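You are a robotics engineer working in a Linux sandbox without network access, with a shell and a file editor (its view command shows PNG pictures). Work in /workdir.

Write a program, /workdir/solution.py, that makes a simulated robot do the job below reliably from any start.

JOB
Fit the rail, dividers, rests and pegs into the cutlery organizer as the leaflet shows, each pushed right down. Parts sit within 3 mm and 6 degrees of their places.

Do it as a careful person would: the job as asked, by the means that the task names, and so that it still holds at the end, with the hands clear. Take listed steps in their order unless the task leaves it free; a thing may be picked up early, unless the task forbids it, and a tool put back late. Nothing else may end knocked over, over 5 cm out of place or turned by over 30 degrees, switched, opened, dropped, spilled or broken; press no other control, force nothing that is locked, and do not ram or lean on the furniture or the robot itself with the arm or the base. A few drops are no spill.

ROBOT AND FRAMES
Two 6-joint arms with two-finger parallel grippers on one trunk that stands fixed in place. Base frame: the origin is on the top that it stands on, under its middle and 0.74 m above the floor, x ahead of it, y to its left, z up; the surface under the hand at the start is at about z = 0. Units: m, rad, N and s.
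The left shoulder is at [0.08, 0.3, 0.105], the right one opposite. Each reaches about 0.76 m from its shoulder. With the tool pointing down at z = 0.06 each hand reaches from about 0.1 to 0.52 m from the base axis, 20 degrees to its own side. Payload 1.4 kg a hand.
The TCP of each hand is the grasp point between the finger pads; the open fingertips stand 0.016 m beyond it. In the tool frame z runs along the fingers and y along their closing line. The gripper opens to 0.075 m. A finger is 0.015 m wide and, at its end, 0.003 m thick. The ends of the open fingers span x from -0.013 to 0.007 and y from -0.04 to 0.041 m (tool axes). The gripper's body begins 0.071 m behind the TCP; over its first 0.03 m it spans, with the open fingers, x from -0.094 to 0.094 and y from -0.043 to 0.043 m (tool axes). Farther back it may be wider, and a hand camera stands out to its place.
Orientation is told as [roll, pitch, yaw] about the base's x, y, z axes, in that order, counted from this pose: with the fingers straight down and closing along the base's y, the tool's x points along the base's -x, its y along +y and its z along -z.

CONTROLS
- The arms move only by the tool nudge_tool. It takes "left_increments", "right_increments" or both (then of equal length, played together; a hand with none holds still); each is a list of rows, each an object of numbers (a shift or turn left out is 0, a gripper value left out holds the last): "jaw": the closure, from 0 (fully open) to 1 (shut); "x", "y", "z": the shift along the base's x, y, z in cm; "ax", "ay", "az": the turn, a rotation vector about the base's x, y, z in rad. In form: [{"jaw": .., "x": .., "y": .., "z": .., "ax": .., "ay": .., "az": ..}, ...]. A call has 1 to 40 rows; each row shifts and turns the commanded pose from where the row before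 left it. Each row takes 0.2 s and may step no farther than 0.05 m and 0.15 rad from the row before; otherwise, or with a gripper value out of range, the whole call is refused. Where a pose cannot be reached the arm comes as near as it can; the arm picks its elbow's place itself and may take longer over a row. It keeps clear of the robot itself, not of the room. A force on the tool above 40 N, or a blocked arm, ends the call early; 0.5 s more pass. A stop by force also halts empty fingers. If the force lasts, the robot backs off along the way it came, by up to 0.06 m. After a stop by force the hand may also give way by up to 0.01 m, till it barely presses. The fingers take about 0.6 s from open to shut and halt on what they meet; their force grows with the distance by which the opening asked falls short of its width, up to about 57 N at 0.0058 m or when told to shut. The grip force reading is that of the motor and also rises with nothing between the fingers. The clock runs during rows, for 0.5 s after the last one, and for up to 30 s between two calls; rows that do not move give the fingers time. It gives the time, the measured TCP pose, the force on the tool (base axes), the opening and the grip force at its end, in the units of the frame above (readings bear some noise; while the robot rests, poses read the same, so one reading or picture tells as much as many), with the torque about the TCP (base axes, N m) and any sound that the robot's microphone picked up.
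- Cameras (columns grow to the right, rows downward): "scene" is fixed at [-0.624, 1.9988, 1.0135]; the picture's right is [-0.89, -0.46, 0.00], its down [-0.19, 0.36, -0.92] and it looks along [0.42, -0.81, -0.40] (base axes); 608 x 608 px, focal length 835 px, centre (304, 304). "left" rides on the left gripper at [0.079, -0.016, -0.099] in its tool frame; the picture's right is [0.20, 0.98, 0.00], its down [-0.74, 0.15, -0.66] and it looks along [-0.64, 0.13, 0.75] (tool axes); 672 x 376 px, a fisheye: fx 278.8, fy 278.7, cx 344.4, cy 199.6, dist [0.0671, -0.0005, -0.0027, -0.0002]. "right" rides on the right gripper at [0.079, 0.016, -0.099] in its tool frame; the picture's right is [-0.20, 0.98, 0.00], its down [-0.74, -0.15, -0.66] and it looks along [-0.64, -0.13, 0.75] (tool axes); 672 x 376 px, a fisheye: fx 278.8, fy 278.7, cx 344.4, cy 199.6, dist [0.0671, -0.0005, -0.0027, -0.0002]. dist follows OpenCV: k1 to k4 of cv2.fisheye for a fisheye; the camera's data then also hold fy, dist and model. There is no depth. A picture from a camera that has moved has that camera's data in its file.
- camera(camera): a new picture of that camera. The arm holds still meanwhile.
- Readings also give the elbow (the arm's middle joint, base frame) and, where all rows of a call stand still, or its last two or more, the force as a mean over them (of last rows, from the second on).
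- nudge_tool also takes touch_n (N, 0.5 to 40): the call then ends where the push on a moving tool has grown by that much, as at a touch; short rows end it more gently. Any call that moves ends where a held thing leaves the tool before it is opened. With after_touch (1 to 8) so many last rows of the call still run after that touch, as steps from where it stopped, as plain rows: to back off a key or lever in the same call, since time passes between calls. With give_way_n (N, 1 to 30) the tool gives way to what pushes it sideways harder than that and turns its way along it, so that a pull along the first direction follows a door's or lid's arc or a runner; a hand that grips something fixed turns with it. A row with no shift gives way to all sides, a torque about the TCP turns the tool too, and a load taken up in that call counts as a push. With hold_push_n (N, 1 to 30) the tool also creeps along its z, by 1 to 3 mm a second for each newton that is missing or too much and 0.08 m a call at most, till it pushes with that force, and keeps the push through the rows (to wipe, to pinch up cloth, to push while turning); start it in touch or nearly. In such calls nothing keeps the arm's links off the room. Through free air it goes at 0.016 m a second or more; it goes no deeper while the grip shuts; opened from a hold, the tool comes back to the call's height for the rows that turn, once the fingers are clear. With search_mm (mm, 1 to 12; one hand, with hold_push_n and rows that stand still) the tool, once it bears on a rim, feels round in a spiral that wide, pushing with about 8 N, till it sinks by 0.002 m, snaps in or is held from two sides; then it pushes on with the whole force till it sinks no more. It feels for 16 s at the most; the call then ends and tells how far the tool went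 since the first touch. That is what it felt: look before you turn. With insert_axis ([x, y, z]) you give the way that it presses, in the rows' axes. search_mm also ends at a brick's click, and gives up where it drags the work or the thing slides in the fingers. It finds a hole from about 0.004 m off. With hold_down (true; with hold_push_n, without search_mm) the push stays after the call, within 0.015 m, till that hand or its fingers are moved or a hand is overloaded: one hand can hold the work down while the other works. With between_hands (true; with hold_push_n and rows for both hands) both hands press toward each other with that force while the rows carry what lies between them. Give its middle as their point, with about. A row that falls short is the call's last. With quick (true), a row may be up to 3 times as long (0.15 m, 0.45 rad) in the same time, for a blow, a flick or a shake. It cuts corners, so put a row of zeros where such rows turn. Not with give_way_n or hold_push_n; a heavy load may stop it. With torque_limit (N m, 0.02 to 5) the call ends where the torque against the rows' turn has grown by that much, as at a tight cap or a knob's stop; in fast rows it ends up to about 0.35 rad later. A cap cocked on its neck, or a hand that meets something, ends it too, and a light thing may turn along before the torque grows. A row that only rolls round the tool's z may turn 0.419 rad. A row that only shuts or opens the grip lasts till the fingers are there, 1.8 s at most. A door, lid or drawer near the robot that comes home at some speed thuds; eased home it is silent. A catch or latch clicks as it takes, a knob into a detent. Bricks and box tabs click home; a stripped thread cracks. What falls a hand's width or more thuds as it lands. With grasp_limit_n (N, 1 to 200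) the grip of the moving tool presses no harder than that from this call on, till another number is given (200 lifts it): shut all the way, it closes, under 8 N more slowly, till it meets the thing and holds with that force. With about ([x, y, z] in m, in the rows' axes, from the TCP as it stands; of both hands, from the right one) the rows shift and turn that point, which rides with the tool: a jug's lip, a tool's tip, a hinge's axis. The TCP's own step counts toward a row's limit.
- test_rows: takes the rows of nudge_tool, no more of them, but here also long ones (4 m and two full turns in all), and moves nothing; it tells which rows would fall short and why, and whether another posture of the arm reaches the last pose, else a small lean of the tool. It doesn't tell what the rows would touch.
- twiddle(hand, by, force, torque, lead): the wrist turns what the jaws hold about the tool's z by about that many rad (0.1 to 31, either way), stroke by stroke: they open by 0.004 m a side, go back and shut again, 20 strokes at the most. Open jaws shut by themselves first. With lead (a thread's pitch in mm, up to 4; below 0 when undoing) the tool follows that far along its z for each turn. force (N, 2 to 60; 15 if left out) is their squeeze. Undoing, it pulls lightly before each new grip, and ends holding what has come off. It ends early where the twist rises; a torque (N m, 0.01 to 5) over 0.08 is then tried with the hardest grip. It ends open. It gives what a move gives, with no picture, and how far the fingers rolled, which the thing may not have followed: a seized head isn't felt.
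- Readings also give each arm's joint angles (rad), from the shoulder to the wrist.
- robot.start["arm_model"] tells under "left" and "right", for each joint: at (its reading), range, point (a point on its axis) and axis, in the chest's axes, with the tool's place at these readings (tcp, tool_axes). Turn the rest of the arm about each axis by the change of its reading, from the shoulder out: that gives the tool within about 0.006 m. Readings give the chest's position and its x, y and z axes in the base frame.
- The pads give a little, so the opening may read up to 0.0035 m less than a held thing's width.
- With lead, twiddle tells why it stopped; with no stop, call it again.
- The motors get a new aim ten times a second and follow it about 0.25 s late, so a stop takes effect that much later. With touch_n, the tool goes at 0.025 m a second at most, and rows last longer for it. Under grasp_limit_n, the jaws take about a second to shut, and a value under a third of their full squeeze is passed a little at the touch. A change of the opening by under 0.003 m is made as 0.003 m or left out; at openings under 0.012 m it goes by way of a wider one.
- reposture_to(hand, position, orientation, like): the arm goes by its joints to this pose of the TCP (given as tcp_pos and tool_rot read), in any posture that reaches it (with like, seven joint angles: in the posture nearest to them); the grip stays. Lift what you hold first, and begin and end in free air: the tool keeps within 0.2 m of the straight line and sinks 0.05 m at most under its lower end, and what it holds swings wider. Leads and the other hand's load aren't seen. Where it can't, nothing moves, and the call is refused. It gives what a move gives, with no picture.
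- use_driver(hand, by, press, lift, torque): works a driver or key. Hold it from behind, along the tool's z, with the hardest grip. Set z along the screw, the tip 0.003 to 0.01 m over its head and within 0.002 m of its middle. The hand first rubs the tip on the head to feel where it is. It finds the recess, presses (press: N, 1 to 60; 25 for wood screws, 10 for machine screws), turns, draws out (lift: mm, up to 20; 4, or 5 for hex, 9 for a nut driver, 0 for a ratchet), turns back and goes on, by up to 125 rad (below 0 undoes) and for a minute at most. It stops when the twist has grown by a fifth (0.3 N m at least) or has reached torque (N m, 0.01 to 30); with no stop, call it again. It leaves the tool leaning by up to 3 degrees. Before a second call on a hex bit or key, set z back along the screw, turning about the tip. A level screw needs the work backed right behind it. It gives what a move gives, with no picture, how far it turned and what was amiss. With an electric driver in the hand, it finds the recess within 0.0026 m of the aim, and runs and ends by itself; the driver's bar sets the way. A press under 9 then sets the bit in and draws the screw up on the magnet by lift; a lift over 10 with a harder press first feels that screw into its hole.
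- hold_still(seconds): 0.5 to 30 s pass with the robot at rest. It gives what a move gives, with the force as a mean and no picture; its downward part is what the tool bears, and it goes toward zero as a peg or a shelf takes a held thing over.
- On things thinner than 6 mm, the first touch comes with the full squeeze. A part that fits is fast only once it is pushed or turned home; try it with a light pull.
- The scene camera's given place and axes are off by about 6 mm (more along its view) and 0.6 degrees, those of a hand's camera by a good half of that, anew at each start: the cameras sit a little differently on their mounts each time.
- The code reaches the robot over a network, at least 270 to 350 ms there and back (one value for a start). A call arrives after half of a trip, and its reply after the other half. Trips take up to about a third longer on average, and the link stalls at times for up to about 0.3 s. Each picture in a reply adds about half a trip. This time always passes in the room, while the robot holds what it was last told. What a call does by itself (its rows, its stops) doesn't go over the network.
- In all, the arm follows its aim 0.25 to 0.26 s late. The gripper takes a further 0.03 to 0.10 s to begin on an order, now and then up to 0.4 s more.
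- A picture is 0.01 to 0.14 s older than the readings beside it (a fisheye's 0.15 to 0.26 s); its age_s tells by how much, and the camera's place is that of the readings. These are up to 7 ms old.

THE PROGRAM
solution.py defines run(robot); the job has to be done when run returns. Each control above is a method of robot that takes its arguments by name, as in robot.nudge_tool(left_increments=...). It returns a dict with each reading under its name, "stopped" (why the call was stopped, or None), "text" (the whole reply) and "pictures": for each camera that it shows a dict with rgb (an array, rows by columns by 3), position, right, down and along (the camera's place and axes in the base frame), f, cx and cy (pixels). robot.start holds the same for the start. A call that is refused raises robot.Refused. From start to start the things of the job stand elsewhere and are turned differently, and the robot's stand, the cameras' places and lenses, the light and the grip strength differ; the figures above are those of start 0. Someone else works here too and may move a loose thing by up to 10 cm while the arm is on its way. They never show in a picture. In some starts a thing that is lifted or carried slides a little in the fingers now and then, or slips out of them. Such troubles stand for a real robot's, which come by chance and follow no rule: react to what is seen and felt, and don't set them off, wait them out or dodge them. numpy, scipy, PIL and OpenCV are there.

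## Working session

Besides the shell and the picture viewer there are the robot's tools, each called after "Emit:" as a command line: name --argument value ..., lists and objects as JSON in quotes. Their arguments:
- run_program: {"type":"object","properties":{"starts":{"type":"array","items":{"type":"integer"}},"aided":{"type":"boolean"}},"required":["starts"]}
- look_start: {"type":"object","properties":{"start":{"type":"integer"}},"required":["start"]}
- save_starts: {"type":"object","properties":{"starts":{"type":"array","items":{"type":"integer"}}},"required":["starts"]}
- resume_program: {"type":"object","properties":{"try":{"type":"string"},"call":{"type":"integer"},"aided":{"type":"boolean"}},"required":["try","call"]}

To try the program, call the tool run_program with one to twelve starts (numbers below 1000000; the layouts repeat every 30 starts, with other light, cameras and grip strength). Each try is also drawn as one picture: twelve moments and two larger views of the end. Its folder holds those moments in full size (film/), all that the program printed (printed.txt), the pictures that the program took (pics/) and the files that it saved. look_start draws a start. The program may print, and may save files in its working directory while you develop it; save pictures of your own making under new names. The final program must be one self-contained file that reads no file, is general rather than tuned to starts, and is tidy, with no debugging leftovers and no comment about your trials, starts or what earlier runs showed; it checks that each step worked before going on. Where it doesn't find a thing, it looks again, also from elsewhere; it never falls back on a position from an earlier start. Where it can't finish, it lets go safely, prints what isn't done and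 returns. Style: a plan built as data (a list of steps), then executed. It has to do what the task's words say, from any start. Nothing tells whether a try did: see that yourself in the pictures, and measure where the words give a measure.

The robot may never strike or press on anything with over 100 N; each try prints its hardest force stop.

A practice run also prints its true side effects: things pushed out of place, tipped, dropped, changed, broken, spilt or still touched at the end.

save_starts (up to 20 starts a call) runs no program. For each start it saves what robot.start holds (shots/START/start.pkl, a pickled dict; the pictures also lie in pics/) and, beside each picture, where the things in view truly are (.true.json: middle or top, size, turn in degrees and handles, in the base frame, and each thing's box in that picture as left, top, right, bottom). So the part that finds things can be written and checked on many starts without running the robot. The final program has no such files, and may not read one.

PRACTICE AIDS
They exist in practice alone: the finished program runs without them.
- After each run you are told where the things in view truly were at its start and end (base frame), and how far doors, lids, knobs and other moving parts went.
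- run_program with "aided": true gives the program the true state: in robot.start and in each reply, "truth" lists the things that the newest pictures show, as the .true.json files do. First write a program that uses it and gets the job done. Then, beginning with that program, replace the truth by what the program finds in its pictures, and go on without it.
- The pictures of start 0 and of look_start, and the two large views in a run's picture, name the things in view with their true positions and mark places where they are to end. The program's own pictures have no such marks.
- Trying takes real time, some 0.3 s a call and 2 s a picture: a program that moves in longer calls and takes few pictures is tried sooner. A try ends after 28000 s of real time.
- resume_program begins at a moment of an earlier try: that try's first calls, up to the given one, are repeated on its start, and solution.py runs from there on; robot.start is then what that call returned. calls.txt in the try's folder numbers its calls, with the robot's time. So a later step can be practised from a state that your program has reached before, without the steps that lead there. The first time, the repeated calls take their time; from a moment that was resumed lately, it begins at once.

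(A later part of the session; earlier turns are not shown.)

```bash
cd /workdir; cat src/g_bench.py
```

```text
# ---------------------------------------------------------------- looking

CELL = 0.005
TABLE = np.stack(np.meshgrid(np.arange(-0.1, 0.7, CELL), np.arange(-0.95, 0.95, CELL), [0.0]), -1)[:, :, 0]
TABLE_REACH = 0.6
NARROW = 14 * MM
LOOK_LOW, LOOK_HIGH = np.array([-0.9, -0.9, -1.0, -1.2, -1.0, -1.9]), np.array([0.9, 1.1, 1.0, -0.1, 1.0, 1.9])
GRAIN = spread(0.03, 0.1)
SNUG = spread(0.2, 0.2)
NUDGED = spread((0, 0, 1.5), (5, 5, 0))
PLAY_IN_SEAT = {RAIL: spread((0.3, 0.02, 0.1), (0.8, 0.4, 0.05)), LONG_DIVIDER: spread((0.3, 0.02, 0.15), (0.5, 0.4, 0.05)),
                SHORT_DIVIDER: spread((0.3, 0.05, 0.5), (0.5, 0.4, 0.05)), REST: spread((0.1, 0.1, 2), (0.6, 0.6, 0.05)),
                PEG: spread(0.1, (0.6, 0.6, 0.05))}

# What the kit's two stands hold at first: (name, shape, x, y, z in mm).
STOCK = {
    RACK: [("rail", RAIL, 55, RACK_SLOTS[3], 6)] + [("long divider", LONG_DIVIDER, 0, y, 6) for y in RACK_SLOTS[:3]],
    BOARD: [("short divider", SHORT_DIVIDER, 88, y, 6) for y in (-35, 35)]
    + [("peg", PEG, x, y, BOARD_TOP) for x, y in PEG_HOLES],
}

TOPS = {TRAY: RIM * MM, RACK: 50 * MM, BOARD: BOARD_TOP * MM}
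EDGE_WEIGHT = 4
PLAIN = 50  # a thing with fewer edge points in a picture than this is as good as hidden

# The ways in which a loose part can come to rest on a level floor.
ATTITUDES = {
    REST: [shift(z=PIN * MM), shift(z=8.9 * MM) @ turn(x=90 * DEG), shift(z=10.3 * MM) @ turn(y=26.8 * DEG)],
    PEG: [shift(z=PIN * MM), shift(z=8.9 * MM) @ turn(x=90 * DEG)],
    **dict.fromkeys((RAIL, LONG_DIVIDER, SHORT_DIVIDER), [shift()]),
}


def stirred(shape, frame, tumbled, degrees, millimetres):
    """The covariance of a turn and a shift on the floor; a thing that has tumbled may also lean on something."""
    lean, lift = (12, 4) if tumbled else (0.1, 0.2)
    return spread((lean, lean, degrees), (millimetres, millimetres, lift), pose(shape.middle) @ level(frame))


class View(Picture):
    """A picture by a hand's camera; it holds good till that hand moves."""

    def __init__(self, hand, data):
        super().__init__(data)
        self.hand = hand
        self.cover_gripper(hand.camera.own, hand.opening)

    def pixels(self, points):
        return self.project(carry(inverse(self.hand.camera.frame), points))

    def point_at(self, pixel, height):
        camera = self.hand.camera.frame
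        ray = camera[:3, :3] @ self.rays(pixel)
        return camera[:3, 3] + ray * (height - camera[2, 3]) / min(ray[2], -0.05)

    def silhouette(self, shape, frame):
        mask = np.zeros_like(self.blind)
        for box in shape.solids:
            corners = carry(inverse(self.hand.camera.frame) @ frame, list(itertools.product(*box)))
            if corners[:, 2].min() > 0.005:
                cv2.fillConvexPoly(mask, cv2.convexHull(np.rint(self.project(corners)).astype(np.int32)), 1)
        return mask

    def tint(self, model, frame):
        """How strongly the model's coloured parts show their own tone, at this pose in the camera's frame."""
        layers = np.split(self.levels, len(TONES))
        levels = [layers[TONES.index(shape.tone)][self.silhouette(shape, self.hand.camera.frame @ frame @ local) > self.blind]
                  for shape, local in model if shape.tone != "wood"]
        return sum(map(np.sum, levels)) / (1 + sum(map(len, levels)))

    def table_map(self, height):
        """The table from above, in three channels: whether wood stands this high, and the doubled angle of edges there."""
        wood = np.where(self.rgb[..., 0] > 1.25 * self.rgb[..., 2] + 3, 1, -1).astype(np.float32) * (self.blind == 0)
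        low, high = (self.pixels(TABLE + (0, 0, z)).astype(np.float32) for z in (2 * MM, height))
        stands = np.minimum(*(cv2.remap(wood, pixels, None, cv2.INTER_LINEAR) for pixels in (low, high)))
        fine = cv2.resize(high, None, fx=4, fy=4)
        shade = cv2.GaussianBlur(cv2.remap(self.levels[:self.size[1]], fine, None, cv2.INTER_LINEAR), (0, 0), 1)
        slope = (cv2.Sobel(shade, -1, 1, 0) + 1j * cv2.Sobel(shade, -1, 0, 1)) * cv2.remap(abs(wood), fine, None, cv2.INTER_NEAREST)
        edges = slope ** 2 / (abs(slope) ** 2 + 0.25 ** 2)
        channels = [cv2.GaussianBlur(cv2.resize(part, stands.shape[::-1], interpolation=cv2.INTER_AREA), (0, 0), 0.8)
                    for part in (edges.real, edges.imag)]
        return cv2.merge([stands, *channels]) * (np.linalg.norm(TABLE - self.hand.camera.frame[:3, 3], axis=2) < 0.75)[..., None]

    def walnut_mask(self):
        red, green, blue = cv2.split(cv2.GaussianBlur(self.rgb, (0, 0), 1) + 4)
        mask = ((red * blue > 1.0 * green ** 2) & (red > 1.15 * green) & (self.blind == 0)).astype(np.uint8)
        return cv2.morphologyEx(mask, cv2.MORPH_OPEN, np.ones((3, 3), np.uint8))


class Bench:
    """The things on the table: finds them, and keeps track of them from picture to picture."""

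    def __init__(self, robot):
        self.robot, self.belief, self.things = robot, Belief(), []
        self.hands = [Hand(robot, self.belief, name) for name in HANDS]
        self.room = Room(self.hands, self.things)
        self.random = np.random.default_rng(0)
        self.uncalibrated, self.leads, self.middle = list(self.hands), [], 0.0
        self.tray, self.rack, self.board = (self.add(*kind) for kind in (("organizer", TRAY), ("rack", RACK), ("board", BOARD)))
        for stand in (self.rack, self.board):
            for name, shape, *place in STOCK[stand.shape]:
                self.add(name, shape, stand, pose(np.array(place) * MM))
        for hand in self.hands:
            self.picture(hand, robot.start)

    def add(self, name, shape, parent=None, local=shift(z=-1)):
        """A new thing; till it's found, it is kept out of the way under the table."""
        self.things.append(Thing(self.belief, name, shape, parent, local, SNUG))
        return self.things[-1]

    def picture(self, hand, reply=None):
        data = (reply or self.robot.camera(camera=hand.name))["pictures"][hand.name]
        if hand in self.uncalibrated and hand.opening > FULL_OPENING - 1 * MM:
            guess, jacobian = self.belief.relation(hand.camera, hand.tool)
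            doubt = self.belief.doubt(jacobian) + GRAIN
            fit = fit_model(Picture(data), [(FINGERTIPS, np.eye(4))], guess, doubt, UP)
            if fit.support > 0.7:
                self.belief.absorb(jacobian, doubt, twist(fit.frame @ inverse(guess)), fit.information)
                self.uncalibrated.remove(hand)
        hand.view = View(hand, data)
        return hand.view

    def model(self, thing):
        return [(thing.shape, np.eye(4))] + [(part.shape, part.own) for part in self.things if part.parent is thing]

    def fit(self, view, thing, upset=0):
        """Fit the thing and what it holds, allowing for an upset of this covariance."""
        back = inverse(view.hand.camera.frame)
        guess, jacobian = self.belief.relation(view.hand.camera, thing)
        doubt = self.belief.doubt(jacobian) + adjoint(guess) @ (GRAIN + upset) @ adjoint(guess).T
        others = [(other.shape, other.frame) for other in self.things if thing not in (other, other.parent)]
        screens = [(shape, back @ frame) for shape, frame in others + self.room.robot]
        fit = fit_model(view, self.model(thing), guess, doubt, back[:3, 2], screens)
        fit.upset, fit.news = upset, (jacobian, doubt, twist(fit.frame @ inverse(guess)), fit.information)
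        return fit

    def accept(self, thing, fit, least):
        if fit.support < least or fit.count < 25 or fit.cost > 40:
            return False
        thing.blur(fit.upset)
        self.belief.absorb(*fit.news)
        return True

    def see(self, view, thing, *upsets, least=0.45):
        """Correct the thing's pose by the picture; an upset is believed only if it fits clearly better."""
        best = self.fit(view, thing)
        for upset in upsets:
            if best.support < 0.85 or best.cost > 12:
                wider = self.fit(view, thing, upset)
                if wider.count > PLAIN and wider.merit > max(best.merit + 0.025 + 5.5 / wider.count, 0.45):
                    best = wider
        return self.accept(thing, best, least)

    def see_ground(self, view, fixture, strict=True):
        """Take the camera's bearings from this fixture, or from any in view if there is none."""
        if fixture is None:
            for other in (self.tray, self.rack, self.board):
                fit = self.fit(view, other)
                if fit.count > 200:
                    self.accept(other, fit, 0.6)
        elif not self.see(view, fixture, NUDGED):
            view.hand.tool.blur(30 * WANDER)
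            if not self.see(view, fixture, 4 * NUDGED) and strict:
                raise Lost(fixture)

    def choose(self, view, thing, suppose, guesses, least):
        """Let `suppose` put the thing at each of the guesses in turn, and keep the best if it fits."""
        def trial(guess):
            suppose(guess)
            return self.fit(view, thing)

        def worth(guess):
            fit = trial(guess)
            freedom = np.linalg.slogdet(np.eye(6) + fit.information @ fit.news[1])[1]
            return fit.merit + 0.3 * view.tint(self.model(thing), fit.frame) - 0.004 * freedom

        saved = self.belief.save()
        fit = trial(max(guesses, key=worth))
        if fit.count > PLAIN and self.accept(thing, fit, least):
            return True
        self.belief.restore(saved)
        return False

    def recognise(self, view, thing, guesses, least):
        """Try the thing at rough poses taken from this picture, each as (fixture under it, pose, whether tumbled)."""
        def suppose(guess):
            fixture, frame, tumbled = guess
            thing.put(fixture, inverse(fixture.frame) @ frame if fixture else frame, stirred(thing.shape, frame, tumbled, 30, 100))
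            seen, jacobian = self.belief.relation(view.hand.camera, thing)
            middle = carry(seen, thing.shape.middle)
            across = unit(np.cross(middle, (0, 1, 0)))
            sight = pose(middle, np.stack([across, np.cross(unit(middle), across), unit(middle)], 1))
            size = norm(thing.shape.high - thing.shape.low) / MM
            blob = spread(2 + 300 / size + 10 * tumbled, (2 + size / 70, 2 + size / 70, 100), sight)
            self.belief.absorb(jacobian, self.belief.doubt(jacobian) + GRAIN, np.zeros(6), inverse(blob))

        return self.choose(view, thing, suppose, guesses, least)

    def see_load(self, view):
        """Measure how a held part lies in the fingers, between which it may have swivelled or slid."""
        part = view.hand.load

        def slip(degrees, across, down):
            return spread((0, degrees, 0), (across, 0, down), inverse(part.own))

        def suppose(local):
            part.put(view.hand.tool, local, SNUG)
            part.blur(slip(7, 4, 6))

        if self.fit(view, part).count > PLAIN and not self.see(view, part, slip(4, 0.5, 0.5), slip(3, 1.5, 6)):
            self.choose(view, part, suppose, [turn(y=k * 12 * DEG) @ part.own for k in range(-6, 7)], 0.65)

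    def feel_load(self, view, excess):
        """Take in that a held part hangs this much lower than thought, and let the picture tell the rest anew."""
        part = view.hand.load
        part.error = part.error @ inverse(part.frame) @ shift(z=-excess) @ part.frame
        part.blur(spread(0.5, (3, 3, 0.3), level(part.frame)))
        self.see(view, part)

    def sights(self, view, cameras, points, distance, solids=()):
        """How well each camera pose shows each point, from 0 to 1."""
        local = carry(inverse(cameras), points)
        lengths = np.linalg.norm(local, axis=-1)
        steep = np.clip(((cameras[:, None, 2, 3] - points[:, 2]) / lengths - 0.35) / 0.4, 0, 1)
        result = view.open_at(view.project(local)) * steep * np.exp(-3 * np.log(lengths / distance) ** 2)
        result *= np.clip(2.5 * local[..., 2] / lengths - 1, 0, 1)
        for (row, camera), (shape, frame) in itertools.product(zip(result, cameras), solids):
            row *= ~shape.hides(carry(inverse(frame), points), carry(inverse(frame), camera[:3, 3]))
        return result

    def screens(self, skip=()):
        return self.room.robot + [(thing.shape, thing.frame) for thing in self.things
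                                  if thing.parent not in [hand.tool for hand in self.hands] and thing not in skip]

    def look(self, points, distance, weights=None, skip=()):
        """Take a picture from where a camera best shows the points from about this distance."""
        weights = np.full(len(points), 1 / len(points)) if weights is None else weights / weights.sum()
        options = []
        for hand in self.hands:
            joints = self.random.uniform(LOOK_LOW, LOOK_HIGH, (12000, 6))
            joints[:, 0] += math.atan2(*(weights @ points - hand.foot)[1::-1])
            cameras = hand.true_pose(joints) @ hand.camera.own
            toward = weights @ points - cameras[:, :3, 3]
            promise = (unit(toward) * cameras[:, :3, 2]).sum(1) - unit(toward)[:, 2]
            promise -= abs(np.log(np.linalg.norm(toward, axis=1) / distance)) + 9 * (hand.slack(joints) < 0.06)
            joints, cameras = (both[np.argsort(-promise)[:400]] for both in (joints, cameras))
            toll = 0.03 * np.linalg.norm(joints - hand.aim, axis=1) + 0.15 * (hand.load is not None) + hand.cramp(joints)
            toll += 9 * (self.room.gap(hand, joints, hand.opening, hand.load_balls(), [hand.load]) < 0.02)
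            best = np.argsort(toll - self.sights(hand.view, cameras, points, distance) @ weights)[:12]
            worth = self.sights(hand.view, cameras[best], points, distance, self.screens(skip)) @ weights - toll[best]
            options += [(value, hand, joints[k]) for value, k in zip(worth, best) if value > -1]
        for _, hand, joints in sorted(options, key=lambda option: -option[0])[:4]:
            with contextlib.suppress(Trouble):
                self.room.travel(hand, joints, None if hand.load or hand in self.uncalibrated else NARROW)
                return self.picture(hand)
        raise Trouble("no camera can be brought to look")

    def look_at(self, thing, frame, distance):
        return self.look(carry(frame, thing.shape.corners), distance, skip=self.things)

    def footprint(self, view, fixture):
        """Where on the table the fixture's outline and top edges best match the picture, as (score, pose)."""
        model = self.model(fixture)
        corners = [carry(local, shape.corners)[:, :2] / CELL for shape, local in model]
        half = round(np.linalg.norm(np.vstack(corners), axis=1).max()) + 4
        inside = np.zeros((2 * half + 1,) * 2, np.uint8)
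        for outline in corners:
            cv2.fillConvexPoly(inside, cv2.convexHull(np.rint(outline + half).astype(np.int32)), 1)
        ring = cv2.dilate(inside, np.ones((7, 7), np.uint8)) - inside
        places = np.vstack([carry(local, shape.edges[:, :3]) for shape, local in model])
        ways = np.vstack([shape.edges[:, 3:6] @ local[:3, :3].T for shape, local in model])
        top = abs(places[:, 2] - TOPS[fixture.shape]) < 0.7 * MM
        edges = np.zeros(inside.shape, complex)
        np.add.at(edges, tuple(np.rint(places[top, 1::-1] / CELL + half).astype(int).T), -(ways[top, 0] + 1j * ways[top, 1]) ** 2)
        area, edges = inside / inside.sum() - ring / ring.sum(), EDGE_WEIGHT * edges / top.sum()
        table = np.pad(view.table_map(TOPS[fixture.shape]), ((half, half), (half, half), (0, 0)))
        found = []
        for angle in range(0, 360, 3):
            turned = edges * np.exp(2j * angle * DEG)
            template = cv2.warpAffine(np.dstack([area, turned.real, turned.imag]).astype(np.float32),
                                      cv2.getRotationMatrix2D((half, half), -angle, 1), inside.shape)
            _, score, _, (column, row) = cv2.minMaxLoc(cv2.matchTemplate(table, template, cv2.TM_CCORR))
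            found.append((score, flat(*TABLE[row, column, :2], angle * DEG)))
        return max(found, key=lambda match: match[0])

    def scan(self, fixtures):
        """Look along the table and give the likeliest rough pose of each fixture."""
        matches = [[] for _ in fixtures]
        for y in (0.5, 0.17, -0.17, -0.5):
            view = self.look(np.array([(0.3 + a, y + b, 0) for a in (-0.15, 0, 0.15) for b in (-0.2, 0, 0.2)]), 0.42, skip=self.things)
            for fixture, found in zip(fixtures, matches):
                found.append(self.footprint(view, fixture))
        return [max(found, key=lambda match: match[0])[1] for found in matches]

    def find_fixture(self, fixture, hint):
        for attempt in range(6):
            if attempt in (2, 4):
                hint, = self.scan([fixture])
            view = self.look_at(fixture, hint, 0.36)
            _, hint = self.footprint(view, fixture)
            if self.recognise(view, fixture, [(None, frame, False) for frame in (hint, hint @ turn(z=math.pi))], 0.55):
                return
        raise Trouble(f"the {fixture.name} can't be found")

    def blobs(self, view, part):
        """Patches of walnut that no known thing explains, as (mask, middle on the table)."""
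        mask = view.walnut_mask()
        for thing in self.things:
            if thing is not part and thing.shape.tone == "walnut":
                mask &= 1 - cv2.dilate(view.silhouette(thing.shape, thing.frame), np.ones((7, 7), np.uint8))
        count, labels, stats, middles = cv2.connectedComponentsWithStats(mask)
        found = []
        for k in range(1, count):
            point = view.point_at(middles[k], 0.02)
            area = stats[k, cv2.CC_STAT_AREA] * (norm(point - view.hand.camera.frame[:3, 3]) / view.focal[0] / MM) ** 2
            on_table = -0.09 < point[0] < 0.52 and abs(point[1] - self.middle) < TABLE_REACH + 0.05
            if 250 < area < 4000 and stats[k, cv2.CC_STAT_AREA] > 60 and on_table:
                found.append(((labels == k).astype(np.uint8), point))
        return found

    def set_down(self, view, pixel, shape, attitude):
        """The fixture, if any, that a part rests on whose middle is seen at this pixel, and the part's pose."""
        def on_floor(height):
            middle = carry(attitude, shape.middle)
            return pose(view.point_at(pixel, height + middle[2]) - middle) @ attitude

        for fixture in (self.tray, self.rack, self.board):
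            slab, back = fixture.shape.boxes[0], inverse(fixture.frame)
            standing, sunk = on_floor(slab[2, 1]), on_floor(slab[2, 1] - PIN * MM)
            if attitude[2, 2] > 0.99 and any(norm((back @ sunk)[:2, 3] - hole[:2]) < 12 * MM for hole in fixture.shape.holes):
                return fixture, sunk
            if (abs(carry(back @ standing, shape.middle) - slab.mean(1)) < np.diff(slab)[:, 0] / 2)[:2].all():
                return fixture, standing
        return None, on_floor(0)

    def likely_poses(self, view, shape, mask):
        """The few resting poses of the shape whose silhouettes best cover the mask, as guesses to recognise it by."""
        pixel, scored = np.argwhere(mask).mean(0)[::-1], []
        for attitude, angle in itertools.product(ATTITUDES[shape], range(0, 360, 12)):
            if attitude[2, 2] < 0.99 or angle < 360 / len(shape.turns):
                fixture, frame = self.set_down(view, pixel, shape, turn(z=angle * DEG) @ attitude)
                silhouette = view.silhouette(shape, frame) & (view.blind == 0)
                scored.append(((silhouette & mask).sum() / (silhouette | mask).sum(), fixture, frame))
        best = sorted(scored, key=lambda entry: -entry[0])[:8]
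        return [(fixture, frame, tumbled) for _, fixture, frame in best for tumbled in (False, True)]

    def find_part(self, part):
        """Search the table for a loose part, outward from where it was last."""
        near = part.frame[:3, 3] * (1, 1, 0)
        part.put(None, shift(*near[:2], -1), SNUG)
        unseen = TABLE[::8, ::8].reshape(-1, 3) + (0, 0, 0.025)
        unseen = unseen[(unseen[:, 0] < 0.5) & (abs(unseen[:, 1] - self.middle) < TABLE_REACH)]
        unseen = unseen[self.room.ball_gaps(np.pad(unseen, ((0, 0), (0, 1))), self.room.solids()) > 0.005]
        weights = np.exp(-np.linalg.norm(unseen - near, axis=1) / 0.08)
        for _ in range(14):
            while self.leads:
                point = self.leads.pop(int(np.argmin([norm(lead - near) for lead in self.leads])))
                if self.examine(part, point):
                    return
            some = np.argsort(-weights)[:100]
            view = self.look(unseen[some], 0.28, weights[some])
            self.see(view, self.board, NUDGED)
            weights *= 1 - 0.995 * np.minimum(2.5 * self.sights(view, view.hand.camera.frame[None], unseen, 0.28, self.screens())[0], 1)
            self.leads = [point for _, point in self.blobs(view, part)]
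        raise Trouble(f"a {part.name} can't be found")

    def examine(self, part, point):
        """Take a close look at a patch of walnut, and tell whether it is this part."""
        for _ in range(2):
            view = self.look(point + 0.02 * np.array([(1, 1, 0), (1, -1, 0), (-1, 1, 0), (-1, -1, 0), (0, 0, 0.8)]), 0.19)
            self.see_ground(view, None)
            close = [mask for mask, middle in self.blobs(view, part) if norm(middle - point) < 0.04]
            if not close:
                return False
            if self.recognise(view, part, [guess for mask in close for guess in self.likely_poses(view, part.shape, mask)], 0.55):
                return True
        return False

    def find(self, thing, places):
        """Look for a thing that isn't where it was thought to be; a part may have stayed at one of these places."""
        if thing.shape in TOPS:
            return self.find_fixture(thing, thing.frame)
        last = thing.frame
        for place in places:
            if place.fixture and norm((place.frame - last)[:3, 3] * (1, 1, 0.4)) < 0.03:
                thing.put(place.fixture, place.local @ place.nearest_turn(last), PLAY_IN_SEAT[thing.shape])
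                view = self.look_at(thing, thing.frame, 0.2)
                self.see_ground(view, place.fixture)
                if self.see(view, thing, spread((0, 0, 2), (4, 0.5, 0)), least=0.55):
                    return
        thing.put(None, last, SNUG)
        self.find_part(thing)

    def survey(self):
        """Find the organizer and the two stands, and give the loose rests, which are yet to be found."""
        for hand in self.hands:
            hand.play([np.append(hand.aim[0], hand.home[1:]), hand.home], pace=0.8)
        fixtures = [self.tray, self.rack, self.board]
        for fixture, hint in zip(fixtures, self.scan(fixtures)):
            self.find_fixture(fixture, hint)
        self.middle = (self.rack.frame[1, 3] + self.board.frame[1, 3]) / 2
        front = max(carry(fixture.frame, fixture.shape.corners)[:, 0].max() for fixture in fixtures) + 0.015
        self.room.fences = [(SURROUNDINGS, shift(y=self.middle)),
                            (LEAFLET, shift(front, self.tray.frame[1, 3]) @ turn(y=LEAFLET_LEAN))]
        return [self.add("rest", REST, None, self.board.frame @ shift(-0.12, 0, -1)) for _ in REST_HOLES]
```

```bash
cd /workdir; cat src/i_job.py
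```

```text
# ---------------------------------------------------------------- the job

Step = collections.namedtuple("Step", "name shape x y yaw")

# The leaflet's steps: what goes where in the organizer (mm, degrees).
PLAN = ([Step("cross rail", RAIL, 0, RAIL_Y, 0)]
        + [Step(f"long divider {k}", LONG_DIVIDER, x, 0, 90) for k, x in enumerate(SLOTS[:3], 1)]
        + [Step(f"short divider {k}", SHORT_DIVIDER, x, RAIL_Y + 25.5, 90) for k, x in enumerate(SLOTS[3:], 1)]
        + [Step(f"rest {k}", REST, x, y, 0) for k, (x, y) in enumerate(REST_HOLES, 1)]
        + [Step(f"peg {k}", PEG, *GRID[hole], 0)
           for k, hole in enumerate(((0, 1), (0, 2), (1, 0), (1, 3), (2, 0), (2, 3)), 1)])

MOVES_PER_STEP = 30
RESISTANCE = 7.0
TIPPING = 0.011  # the wrist gives this far when one end of a plate meets something
MOST_JAMS = 16
HOVER = 5 * MM
SAG = 2 * MM


def ends_of(shape):
    """The two ends of a part's lower edge; for a round part, the middle of its foot twice."""
    reach = shape.high[0] * (len(shape.turns) < 3)
    return np.array([(-reach, 0, 0), (reach, 0, 0)])


def misfit(part, frame):
    """The offsets of the part's ends from where they'd be at this pose, along the base's axes."""
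    return carry(part.frame, ends_of(part.shape)) - carry(frame, ends_of(part.shape))


class Search:
    """Guesses at how far sight is off at a narrow spot: lengthwise, sideways and in sway. Each jam rules some out."""

    def __init__(self, shape, random):
        self.pinned, self.lever = shape in PINNED, shape.high[0]
        self.errors = random.standard_t(4, (1500, 3)) * (0.9, 0.8, 0 if self.pinned else 0.6) * MM
        self.weights, self.offset = np.ones(len(self.errors)), np.zeros(3)

    def chances(self, offset):
        """The chance of each of the two ends to pass at this offset, by each guess."""
        x, y, sway = ((self.errors + offset) / MM).T
        return 1 / (1 + ((x / 1.1) ** 2 + (np.array([y - sway, y + sway]) / (1.1 if self.pinned else 0.8)) ** 2) ** 2)

    def jammed(self, offsets, ends):
        """Take in that one of these ends didn't pass at these offsets, and choose the next try."""
        offset = np.array([*offsets[:, :2].mean(0), 0 if self.pinned else (offsets[1, 1] - offsets[0, 1]) / 2])
        self.weights *= 1 - 0.9 * self.chances(offset)[ends].min(0)
        self.offset = max(-self.errors[:300], key=lambda trial: self.chances(trial).min(0) @ self.weights)

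    @property
    def frame(self):
        return flat(*self.offset[:2], self.offset[2] / self.lever)


class Job:
    """Carries out the plan, part by part.

    `leg` is the carry under way, `venture` the hand and tool pose last tried, `lost` what has to be looked for.
    """

    def __init__(self, robot):
        self.bench = Bench(robot)
        self.room, self.planner = self.bench.room, Planner(self.bench)
        self.fitted, self.lost, self.leg, self.venture = {}, [], None, None

    # Small moves near the work.

    @staticmethod
    def stages(hand, start, end):
        """Heights from start to end, one to a row; a loaded hand goes slowly, so as to keep to its line."""
        return np.linspace(start, end, 2 + int(abs(end - start) / ((2 if hand.load else 4) * MM)))[1:]

    def glide(self, hand, goal):
        """Move straight up or down to a pose, after the short way sideways."""
        hand.creep([shift(z=z) @ goal for z in self.stages(hand, hand.tool.frame[2, 3] - goal[2, 3], 0)])

    def settle(self, hand, goal, tolerance):
        """Glide to a pose and correct by the readings, till the load or the tool is this near or meets something."""
        points = carry(hand.load.own, ends_of(hand.load.shape)) if hand.load else np.zeros((1, 3))
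        for _ in range(4):
            self.glide(hand, goal)
            if norm(hand.force) > RESISTANCE or (hand.load and self.room.gap_now(hand) < 1 * MM):
                return
            hand.trim_aim()
            offsets = (carry(hand.tool.frame, points) - carry(goal, points)) * (1, 1, 0.5)
            if np.linalg.norm(offsets, axis=1).max() < tolerance:
                return

    def rise(self, hand, height):
        """Move the aim straight to this height over the tool, or as far as the arm can."""
        aim = hand.true_pose(hand.aim)
        heights = self.stages(hand, 0, hand.tool.frame[2, 3] + height - aim[2, 3])
        path = hand.solve(np.array([shift(z=z) for z in heights]) @ aim)
        hand.play(list(itertools.takewhile(hand.reaches, path)), pace=0.3, pause=1)

    def arrive(self, hand, goal, heights, jaw=None):
        """Travel to the greatest of these heights above a tool pose that the arm reaches with ease."""
        self.venture = hand, goal
        options = hand.solve(np.array([shift(z=height) for height in heights]) @ goal)
        self.room.travel(hand, options[np.flatnonzero(hand.slack(options) > 0.04).max(initial=0)], jaw)

    # Picking up.

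    def hover(self, leg):
        """Bring the open fingers over the part, by sight, and give the tool's pose for the grip."""
        part, hand, bench = leg.part, leg.hand, self.bench
        self.arrive(hand, part.frame @ leg.grip.tool, leg.places[ORIGIN].rise + np.arange(4) * 4 * MM, leg.grip.width + 2 * PLAY)
        for _ in range(4):
            view = bench.picture(hand)
            bench.see_ground(view, part.parent)
            upsets = [stirred(part.shape, part.frame, tumbled, 4, 4) for tumbled in sorted({False, not part.parent})]
            if not bench.see(view, part, *upsets, least=0.3 if part.parent else 0.45):
                raise Lost(part)
            goal = part.frame @ leg.grip.tool
            if norm((goal - hand.tool.frame)[:2, 3]) < 6 * MM:
                return goal
            self.glide(hand, shift(z=leg.places[ORIGIN].rise) @ goal)
        raise Trouble(f"the hand doesn't come to rest over the {part.name}")

    def pick(self, leg):
        part, hand, grip, fixture = leg.part, leg.hand, leg.grip, leg.part.parent
        goal = self.hover(leg)
        self.settle(hand, goal, 1.2 * MM)
        if hand.tool.frame[2, 3] > goal[2, 3] + 5 * MM:
            raise Trouble(f"the fingers don't get round the {part.name}")
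        hand.play(jaw=0)
        if not -4 * MM < hand.opening - grip.width < 2 * MM:
            hand.play(jaw=grip.width + 2 * PLAY)
            raise Lost(part)
        view = self.bench.picture(hand)
        if fixture:
            self.bench.see(view, fixture)
        offset = twist(inverse(hand.tool.frame) @ part.frame @ grip.tool) * (0, 1, 0, 1, 0, 1)
        doubt = spread((0.3, 0.5, 0.25), (0.7, 0.25, 0.7), grip.tool) * (1 if fixture else 4)
        part.put(hand.tool, untwist(offset) @ inverse(grip.tool), doubt)
        hand.load, self.leg = part, leg
        self.bench.see(view, part)
        self.rise(hand, leg.places[ORIGIN].rise)
        self.see_load(self.bench.picture(hand))
        slid = twist(part.own @ grip.tool)
        if norm(slid[3:]) > 10 * MM or norm(slid[:3]) > 15 * DEG:
            leg.to_go[:] += 2 * LEG_COST * (np.arange(len(leg.places)) != ORIGIN)

    def check_load(self, hand):
        """Make sure that the fingers still hold their part."""
        if hand.load and hand.opening < self.leg.grip.width - 4.5 * MM:
            part, hand.load, self.leg = hand.load, None, None
            part.put(None, part.frame, SNUG)
            raise Lost(part)

    def see_load(self, view):
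        self.check_load(view.hand)
        self.bench.see_load(view)

    # Setting down.

    def watch(self, hand, place):
        """Take a picture of the part over its place, and give its offsets from there."""
        view = self.bench.picture(hand)
        self.bench.see_ground(view, place.fixture)
        self.see_load(view)
        return misfit(hand.load, place.frame)

    def aim(self, hand, place, height):
        """Bring the part to this height above its place, and line it up by sight."""
        for _ in range(5):
            offsets = self.watch(hand, place)
            aside, low = np.linalg.norm(offsets[:, :2], axis=1).max(), offsets[:, 2].min()
            if max(aside, 0.4 * abs(offsets[:, 2] - height).max()) < (2.5 if place.fixture else 6) * MM:
                return
            over = shift(z=max(height, low) if aside > 8 * MM else height) @ place.frame
            self.settle(hand, over @ inverse(hand.load.own), 1.5 * MM)

    def thread(self, hand, place, search, gate, bottom):
        """Lower the part step by step from over a gate; if it meets something, gives its offsets and the ends that did."""
        part, pinned = hand.load, place.shape in PINNED
        self.aim(hand, place, gate + HOVER)
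        goal = place.frame @ search.frame @ inverse(part.own)
        self.settle(hand, shift(z=gate + HOVER) @ goal, 0.7 * MM)
        level_lag = hand.lag()[1]
        offsets = misfit(part, place.frame) @ place.frame[:3, :3]
        for height in np.append(np.arange(gate + 2 * MM, bottom + 1 * MM, -3 * MM), bottom):
            if hand.force[2] > RESISTANCE:
                break
            self.glide(hand, shift(z=height) @ goal)
            tipped = 0 if pinned or height < 8 * MM else (hand.lag()[1] - level_lag) * part.own[1, 1]
            if abs(tipped) > TIPPING or hand.force[2] > RESISTANCE:
                return offsets, [int(tipped < 0)] if abs(tipped) > TIPPING else [0, 1]
            offsets = misfit(part, place.frame) @ place.frame[:3, :3]
        return (offsets, [0, 1]) if hand.force[2] > RESISTANCE else None

    def insert(self, hand, place):
        """Thread the part through the place's gates and push it home."""
        gates = place.gates or [4 * MM]
        searches = {gate: Search(place.shape, self.bench.random) for gate in gates}
        gate, jams = gates[0], 0
        while jams < MOST_JAMS:
            lower = [other for other in gates if other < gate]
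            jam = self.thread(hand, place, searches[gate], gate, lower[0] + HOVER if lower else -14 * MM)
            if lower and not jam:
                gate = lower[0]
                continue
            if not place.gates:
                return self.rise(hand, 1 * MM)
            heights = self.watch(hand, place)[:, 2]
            if heights.max() < (3.5 if place.shape in PINNED else 10) * MM:
                return self.rise(hand, 1 * MM)
            gate, jams = min(gates, key=lambda other: abs(other - heights.max() - SAG)), jams + 1
            excess = heights.max() - gate
            misjudged = jam and place.shape in PINNED and 1.5 * MM < abs(excess) < 12 * MM
            if misjudged:
                self.bench.feel_load(hand.view, excess)
                heights -= excess
            if jam and not (misjudged and jams < 3):
                searches[gate].jammed(*jam)
            gate = gate if jams % 5 else gates[0]
            self.rise(hand, gate + HOVER - heights.min())
        raise Trouble(f"the {hand.load.name} won't go in")

    def release(self, hand, place):
        """Let go of the part, and check that it stays."""
        part, width = hand.load, self.leg.grip.width
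        held = part.frame
        hand.play(jaw=width + 2 * PLAY)
        hand.load = self.leg = None
        if place.fixture:
            part.put(place.fixture, place.local, PLAY_IN_SEAT[part.shape])
        else:
            rest = flat(*held[:2, 3], yaw_of(held @ inverse(place.local))) @ shift(*-place.local[:2, 3]) @ place.local
            part.put(None, rest, spread((0.2, 0.2, 1.5), (1.5, 1.5, 0.2), level(rest)))
        self.rise(hand, CLEAR)
        view = self.bench.picture(hand)
        self.bench.see_ground(view, place.fixture, strict=False)
        if not self.bench.see(view, part, least=0.35):
            raise Lost(part)

    def put(self, leg):
        """Take the held part to the best place that is left for it."""
        place = self.planner.destination(leg)
        self.arrive(leg.hand, place.frame @ inverse(leg.part.own), place.rise + np.arange(7) * 4 * MM)
        self.insert(leg.hand, place)
        self.release(leg.hand, place)

    # The steps.

    def back_off(self):
        """Lift the hands out of whatever they are close to."""
        for hand in self.bench.hands:
            for _ in range(3):
                if self.room.gap_now(hand) < 6 * MM:
                    self.rise(hand, CLEAR / 2)

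    def seat(self, step):
        return Place(step.shape, self.bench.tray, flat(step.x * MM, step.y * MM, step.yaw * DEG, FLOOR * MM))

    def fit(self, step):
        """Bring a part to the step's seat, dealing with whatever goes wrong on the way."""
        spare = [thing for thing in self.bench.things if thing.shape is step.shape and thing not in self.fitted.values()]
        seat, origin, trouble = self.seat(step), [], None
        for _ in range(MOVES_PER_STEP):
            try:
                for hand in self.bench.hands:
                    self.check_load(hand)
                if trouble:
                    self.back_off()
                trouble = None
                if self.lost:
                    self.bench.find(self.lost[-1], [seat] + origin)
                    self.lost.pop()
                elif self.leg:
                    self.put(self.leg)
                elif any(map(seat.holds, spare)):
                    self.fitted[step] = next(filter(seat.holds, spare))
                    return
                else:
                    leg = self.planner.plan(spare, seat)
                    origin = [leg.places[ORIGIN]]
                    self.pick(leg)
                    spare = [leg.part]
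            except Trouble as error:
                trouble = error
                if self.venture:
                    self.planner.failures[self.venture[0]].append(self.venture[1])
                    self.venture = None
                if isinstance(error, Lost) and error.thing not in self.lost:
                    self.lost.append(error.thing)
        raise Trouble(f"{step.name}: {trouble or 'it takes too many moves'}")

    def inspect(self):
        """Look the organizer over, and take back the steps whose parts no picture shows in their seats."""
        doubtful = dict(self.fitted)
        for _ in range(4):
            if doubtful:
                view = self.bench.look(np.array([carry(part.frame, part.shape.high * UP) for part in doubtful.values()]), 0.22,
                                       skip=doubtful.values())
                self.bench.see_ground(view, self.bench.tray, strict=False)
                doubtful = {step: part for step, part in doubtful.items() if not self.bench.see(view, part, least=0.4)}
        for step in doubtful:
            del self.fitted[step]
        return list(doubtful.items())

    def wind_up(self):
        """Set down what is still held, and take the hands clear."""
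        for _ in range(5):
            with contextlib.suppress(Trouble):
                for hand in self.bench.hands:
                    self.check_load(hand)
                self.back_off()
                if self.leg:
                    self.leg.to_go[SEAT] = np.inf
                    self.put(self.leg)
                for hand in self.bench.hands:
                    self.room.travel(hand, hand.home)
                return
        if self.leg:
            with contextlib.suppress(Trouble):
                self.leg.hand.nudge([{"z": -1.0}] * 30, touch_n=6)
            with contextlib.suppress(Trouble):
                self.leg.hand.play(jaw=self.leg.grip.width + 2 * PLAY)
                self.rise(self.leg.hand, 2 * CLEAR)

    def do(self, plan):
        try:
            self.lost = self.bench.survey()
            for step in plan:
                self.fit(step)
            for step, part in self.inspect():
                self.lost.append(part)
                self.fit(step)
        except Trouble as trouble:
            print(f"Stopped, because {trouble}.")
        self.wind_up()
        undone = [step.name for step in plan if step not in self.fitted]
        print("Not done: " + ", ".join(undone) if undone else "All parts are fitted.")


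def run(robot):
    Job(robot).do(PLAN)
```

```bash
cd /workdir; cat src/c_vision.py src/d_belief.py
```

```text
# ---------------------------------------------------------------- pictures

TONES = ("wood", "cherry", "walnut", "dark")
FINGER_TIP = np.array([(7, 0, 16), (7, 2.8, 16), (-5, 0, 16), (-5, 2.8, 16), (-19, 0, 2), (-19, 2, 2),
                       (7, 0, -12), (7, 7.3, -12), (-28, 0, -12), (-28, 3, -12)]) * MM
FINGER_ROOT = np.array([(7, 0, -12), (7, 7.3, -12), (-28, 0, -12), (-28, 3, -12), (7, 24, -50), (7, 0, -50),
                        (7, 25, -66), (7, 0, -66), (-75, 0, -66), (-75, 10, -66)]) * MM
PALM = np.array([(x, y, z) for x in (7, -90) for y in (-48, 48) for z in (-66, -100)]) * MM


class Picture:
    """One camera picture, with the channels and the edge search that the fits need."""

    def __init__(self, data):
        self.rgb = np.asarray(data["rgb"]).astype(np.float32)
        self.size = np.array(self.rgb.shape[1::-1])
        self.focal = np.array([data["f"], data.get("fy", data["f"])])
        self.centre = np.array([data["cx"], data["cy"]])
        self.dist = data.get("dist")
        self.given = pose(data["position"], np.stack([data["right"], data["down"], data["along"]], 1))
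        self.blind = cv2.dilate((cv2.blur(self.rgb.max(2), (5, 5)) < 6).astype(np.uint8), np.ones((9, 9), np.uint8))
        self._slopes = {}

    def _bend(self, angle):
        if self.dist is None:
            return np.tan(np.minimum(angle, 1.4))
        square, k = np.minimum(angle, 1.6) ** 2, self.dist
        return angle * (1 + square * (k[0] + square * (k[1] + square * (k[2] + square * k[3]))))

    def project(self, points):
        radius = np.maximum(np.hypot(points[..., 0], points[..., 1]), 1e-12)
        scale = self._bend(np.arctan2(radius, points[..., 2])) / radius
        return points[..., :2] * scale[..., None] * self.focal + self.centre

    def rays(self, pixels):
        offset = (np.asarray(pixels) - self.centre) / self.focal
        radius = np.maximum(np.linalg.norm(offset, axis=-1), 1e-12)
        table = np.linspace(0, 1.4, 700)
        angle = np.interp(radius, self._bend(table), table)
        return np.concatenate([offset * (np.sin(angle) / radius)[..., None], np.cos(angle)[..., None]], -1)

    def cover_gripper(self, mount, opening):
        """Mark the pixels that the hand itself fills; `mount` is the camera's pose in the tool frame."""
        pieces = [(piece + (0, opening / 2, 0)) * (1, side, 1) for piece in (FINGER_TIP, FINGER_ROOT) for side in (-1, 1)]
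        mask = np.zeros_like(self.blind)
        for piece in pieces + [PALM]:
            for a, b, c in itertools.combinations(carry(inverse(mount), piece), 3):
                sides = np.linspace([a, b, c], [b, c, a], 5, axis=1).reshape(-1, 3)
                cv2.fillPoly(mask, [np.rint(self.project(sides)).astype(np.int32)], 1)
        self.blind |= cv2.dilate(mask, cv2.getStructuringElement(cv2.MORPH_ELLIPSE, (7, 7)))
        self._slopes.clear()

    def open_at(self, pixels):
        inside = ((pixels > 3) & (pixels < self.size - 4)).all(-1)
        column, row = np.where(inside[..., None], pixels, 0).round().astype(int).T
        return inside & (self.blind[row, column] == 0).T

    def levels(self):
        """Log-scale pictures, one below the other, in which each of the TONES is bright."""
        red, green, blue = cv2.split(self.rgb)
        return np.vstack([np.log(np.maximum(red - 0.3 * blue, 0) + 15),
                          2.5 * np.log((red + 8) / (green + 8)),
                          1.5 * np.log((red + 8) * (blue + 8) / (green + 8) ** 2),
                          -np.log(self.rgb.max(2) + 15)]).astype(np.float32)

    def slopes(self, blur):
        """Direction of the levels' slope at each pixel, with a length near 1 at clear edges."""
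        if blur not in self._slopes:
            known = np.tile(1 - self.blind.astype(np.float32), (len(TONES), 1))
            smooth = cv2.GaussianBlur(self.levels * known, (0, 0), blur) / (cv2.GaussianBlur(known, (0, 0), blur) + 1e-4)
            across, down = (cv2.Sobel(smooth, -1, k, 1 - k) * known * (0.3 * blur) for k in (1, 0))
            length = np.sqrt(across ** 2 + down ** 2 + 0.12 ** 2)
            self._slopes[blur] = cv2.merge([across / length, down / length])
        return self._slopes[blur]

    def find_edges(self, pixels, normals, signed, layer, reach):
        """For each point, the offset along its normal to the likeliest edge, and how clear that is (0 to 1)."""
        step = 0.25 if reach < 3 else 0.5
        offsets = np.arange(-reach - 1.5, reach + 1.6, step, dtype=np.float32)
        line = pixels[:, None].astype(np.float32) + offsets[:, None] * normals[:, None].astype(np.float32)
        along = (normals[:, None, ::-1] * (1, -1)).astype(np.float32)
        colour = sum(cv2.remap(self.rgb, line + k * along, None, cv2.INTER_CUBIC) for k in (-1.2, 0, 1.2)) / 3
        level = cv2.remap(self.levels, line + layer[:, None], None, cv2.INTER_LINEAR)
        span = round(1.5 / step)
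        change = np.linalg.norm(colour[:, span:] - colour[:, :-span], axis=2)
        contrast = change / (np.linalg.norm(colour[:, span:] + colour[:, :-span], axis=2) / 2 + 40)
        wrong_way = signed[:, None] & (level[:, span:] - level[:, :-span] < -0.02)
        offsets = (offsets[span:] + offsets[:-span])[1:-1] / 2
        before, peak, after = change[:, :-2], change[:, 1:-1], change[:, 2:]
        clear = np.clip((contrast[:, 1:-1] - 0.025) / 0.06, 0, 1) * (peak >= before) * (peak > after)
        clear *= np.where(wrong_way[:, 1:-1], 0.15, 1) * np.sqrt(peak / (peak.max(1, keepdims=True) + 1e-6))
        best = np.arange(len(pixels)), (clear * np.exp(-0.5 * (offsets / (0.7 * reach)) ** 2)).argmax(1)
        vertex = 0.5 * (before - after)[best] / np.minimum((before - 2 * peak + after)[best], -1e-6)
        return offsets[best[1]] + step * np.clip(vertex, -1, 1), clear[best]


class Fit:
    """A model's pose in the camera's frame, how well the picture bears it out, and how sharp it is."""

    def __init__(self, frame, support=0.0, count=0, information=np.zeros((6, 6)), cost=0.0):
        self.frame, self.support, self.count, self.information, self.cost = frame, support, count, information, cost

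    @property
    def merit(self):
        return self.support * self.count / (self.count + 15) - 0.004 * self.cost


class Contour:
    """The visible edge points of a model at one pose, spaced evenly in the picture.

    A model is a list of (shape, pose in the model's frame). `screens` are the other solids
    that may hide it, as (shape, pose in the camera's frame).
    """

    def __init__(self, picture, model, frame, up, screens, limit):
        self.picture = picture
        pieces = []
        for shape, local in model:
            back = inverse(frame @ local)
            places, steps, bright = shape.outline(back[:3, 3], back[:3, :3] @ up)
            pieces.append((carry(local, places), steps @ local[:3, :3].T, bright @ local[:3, :3].T,
                           np.full(len(places), TONES.index(shape.tone))))
        places, steps, bright, tones = map(np.concatenate, zip(*pieces))
        points = carry(frame, places)
        pixels = picture.project(points)
        lengths = np.linalg.norm(picture.project(points + steps @ frame[:3, :3].T) - pixels, axis=1)
        lengths *= picture.open_at(pixels) & (points[:, 2] > 0.02)
        keep = self._thin(lengths, max(1.5, lengths.sum() / (2.5 * limit)))
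        for shape, where in [(shape, frame @ local) for shape, local in model] + list(screens):
            back = inverse(where)
            keep = keep[~shape.hides(carry(back, points[keep]), back[:3, 3])]
        keep = keep[self._thin(np.ones(len(keep)), max(1, len(keep) / limit))]
        self.places, self.steps, self.bright = places[keep], steps[keep], bright[keep]
        self.signed = self.bright.any(1)
        self.layer = (tones[keep, None] * (0, picture.size[1])).astype(np.float32)

    @staticmethod
    def _thin(lengths, spacing):
        return np.flatnonzero(np.diff(np.floor(np.cumsum(lengths) / spacing), prepend=0))

    def at(self, frame):
        """Pixels, their normals toward the bright side, and the pixels' change with a twist of the pose."""
        points = carry(frame, self.places)
        pixels = self.picture.project(points)
        by_shift = np.stack([(self.picture.project(points + 1e-5 * way) - pixels) / 1e-5 for way in np.eye(3)], 2)
        in_picture = by_shift @ frame[:3, :3]
        normals = unit(np.einsum("nij,nj->ni", in_picture, self.steps))[:, ::-1] * (1, -1)
        normals[np.einsum("ni,nij,nj->n", normals, in_picture, self.bright) < 0] *= -1
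        return pixels, normals, np.concatenate([np.cross(points[:, None], by_shift), by_shift], 2)


def fit_model(picture, model, guess, doubt, up, screens=(), draws=4000, starts=5):
    """Fit the model near `guess` (covariance `doubt`); all poses and `up` are in the camera's frame."""
    contour = Contour(picture, model, guess, up, screens, 260)
    if len(contour.places) < 12:
        return Fit(guess)
    doubt = doubt + 1e-12 * np.eye(6)
    fits = [refine(picture, model, start, guess, doubt, up, screens, (5, 3, 2), 300)
            for start in rough_poses(picture, contour, guess, doubt, draws, starts)]
    best = max(fits, key=lambda fit: fit.merit)
    return refine(picture, model, best.frame, guess, doubt, up, screens, (2, 1.5, 1.2), 900)


def rough_poses(picture, contour, guess, doubt, draws, starts):
    """Try many poses on the blurred picture and give the best few that differ."""
    pixels, normals, motion = contour.at(guess)
    root = np.linalg.cholesky(doubt)
    motion = (motion @ root).reshape(-1, 6).astype(np.float32)
    gauge = motion.T @ motion / len(pixels)
    random = np.random.default_rng(1)

    def scores(trials, blur):
        moved = (trials.astype(np.float32) @ motion.T).reshape(len(trials), -1, 2) + pixels.astype(np.float32)
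        np.clip(moved[..., 1], 0, picture.size[1] - 1, out=moved[..., 1])
        slope = cv2.remap(picture.slopes(blur), moved + contour.layer, None, cv2.INTER_NEAREST)
        across = slope[..., 0] * normals[:, 0].astype(np.float32) + slope[..., 1] * normals[:, 1].astype(np.float32)
        return (across * np.where(contour.signed, abs(across), 0.5 * across)).mean(1) - 0.003 * (trials ** 2).sum(1)

    def distinct(trials, values, count, apart):
        chosen = []
        while len(chosen) < count and np.isfinite(values.max()):
            chosen.append(trials[values.argmax()])
            gaps = trials - chosen[-1]
            values = np.where(((gaps @ gauge) * gaps).sum(1) > apart ** 2, values, -np.inf)
        return np.array(chosen)

    if np.trace(gauge) < 2 ** 2:
        return [guess]
    trials = 1.2 * random.standard_normal((draws, 6))
    trials[0] = 0
    leaders = distinct(trials, scores(trials, 3.5 if np.trace(gauge) > 8 ** 2 else 2), 4 * starts, 4)
    for blur, width in ((3.5, 2.5), (2, 1.5), (2, 1), (1.2, 0.7)):
        near = np.linalg.cholesky(np.linalg.inv(gauge / width ** 2 + 2 * np.eye(6)))
        trials = leaders[:, None] + random.standard_normal((len(leaders), 60, 6)) @ near.T
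        trials[:, 0] = leaders
        values = scores(trials.reshape(-1, 6), blur).reshape(len(leaders), -1)
        leaders = trials[np.arange(len(leaders)), values.argmax(1)]
    return [untwist(root @ trial) @ guess for trial in distinct(leaders, values.max(1), starts, 2.5)]


def refine(picture, model, frame, guess, doubt, up, screens, reaches, limit):
    """Pull the pose onto the nearest edges, by robust least squares.

    A seventh unknown lets all edges lie a little toward their bright side, as bevels and blur make them seem to.
    """
    contour = Contour(picture, model, frame, up, screens, limit)
    if len(contour.places) < 12:
        return Fit(frame)
    prior, bias = np.eye(7), 0.0
    prior[:6, :6] = np.linalg.inv(doubt)
    for reach in reaches:
        pixels, normals, motion = contour.at(frame)
        rows = np.einsum("ni,nij->nj", normals, motion)
        per_mm = np.linalg.norm(rows[:, 3:], axis=1) * MM
        rows = np.column_stack([rows, contour.signed * np.hypot(0.2, 0.1 * per_mm)])
        offsets, clear = picture.find_edges(pixels + bias * rows[:, 6:] * normals, normals, contour.signed, contour.layer, reach)
        away, step, width = np.append(twist(frame @ inverse(guess)), bias), np.zeros(7), np.hypot(0.3 * reach, 0.2 * per_mm)
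        for _ in range(5):
            weights = min(1.4, 140 / len(pixels)) * clear * (width / (width ** 2 + (offsets - rows @ step) ** 2)) ** 2
            information = rows.T @ (rows * weights[:, None])
            step = np.linalg.solve(information + prior, rows.T @ (weights * offsets) - prior @ away)
        frame, bias = untwist(step[:6]) @ frame, bias + step[6]
    closeness = np.exp(-0.5 * (offsets - rows @ step) ** 2 / (0.55 ** 2 + (0.2 * per_mm) ** 2))
    support = np.average(np.minimum(2 * clear, 1) * closeness, weights=np.where(contour.signed, 1, 0.6))
    information -= np.outer(information[6], information[6]) / (information[6, 6] + 1)
    return Fit(frame, support, len(pixels), information[:6, :6], (away + step) @ prior @ (away + step))

# ---------------------------------------------------------------- what is known

class Belief:
    """One Kalman filter over the pose errors of all nodes: arm joints, cameras and things."""

    def __init__(self):
        self.nodes, self.covariance = [], np.zeros((0, 0))

    def relation(self, viewer, node):
        """The node's pose in the viewer's frame, and how its twist there depends on the errors."""
        back = inverse(viewer.frame)
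        return back @ node.frame, adjoint(back) @ (node.jacobian() - viewer.jacobian())

    def save(self):
        return self.covariance.copy(), [dict(vars(node)) for node in self.nodes]

    def restore(self, saved):
        self.covariance, states = saved
        for node, state in zip(self.nodes, states):
            vars(node).update(state)

    def doubt(self, jacobian):
        return jacobian @ self.covariance @ jacobian.T

    def absorb(self, jacobian, doubt, step, information):
        """Take in a fit that moved by `step` from a guess with covariance `doubt`."""
        link = self.covariance @ jacobian.T
        corrections = link @ np.linalg.solve(doubt, step)
        self.covariance -= link @ np.linalg.solve(np.eye(6) + information @ doubt, information) @ link.T
        self.covariance = (self.covariance + self.covariance.T) / 2
        for node in self.nodes:
            node.error = node.error @ untwist(corrections[node.slots])


class Node:
    """A frame that hangs on a parent frame by a nominal pose and an estimated error."""

    def __init__(self, belief, parent, local, doubt):
        self.belief, self.slots = belief, slice(6 * len(belief.nodes), 6 * len(belief.nodes) + 6)
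        belief.nodes.append(self)
        belief.covariance = np.pad(belief.covariance, (0, 6))
        self.put(parent, local, doubt)

    @property
    def own(self):
        return self.local @ self.error

    @property
    def frame(self):
        return self.own if self.parent is None else self.parent.frame @ self.own

    def jacobian(self):
        result = np.zeros((6, len(self.belief.covariance))) if self.parent is None else self.parent.jacobian()
        result[:, self.slots] += adjoint(self.frame)
        return result

    def put(self, parent, local, doubt):
        """Forget what was known of this node and start from a new guess."""
        self.parent, self.local, self.error = parent, local, np.eye(4)
        self.fade(0, doubt)

    def fade(self, kept, doubt):
        """Let the error drift: keep this share of it, and fill its covariance up toward `doubt`."""
        self.error = untwist(kept * twist(self.error))
        self.belief.covariance[self.slots] *= kept
        self.belief.covariance[:, self.slots] *= kept
        self.blur((1 - kept ** 2) * doubt)

    def blur(self, doubt):
        self.belief.covariance[self.slots, self.slots] += doubt


class Thing(Node):
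    """A solid on the table, in a fixture or in a hand."""

    def __init__(self, belief, name, shape, parent, local, doubt):
        super().__init__(belief, parent, local, doubt)
        self.name, self.shape = name, shape

    def balls_in(self, frame):
        return np.hstack([carry(inverse(frame) @ self.frame, self.shape.balls[:, :3]), self.shape.balls[:, 3:]])
```

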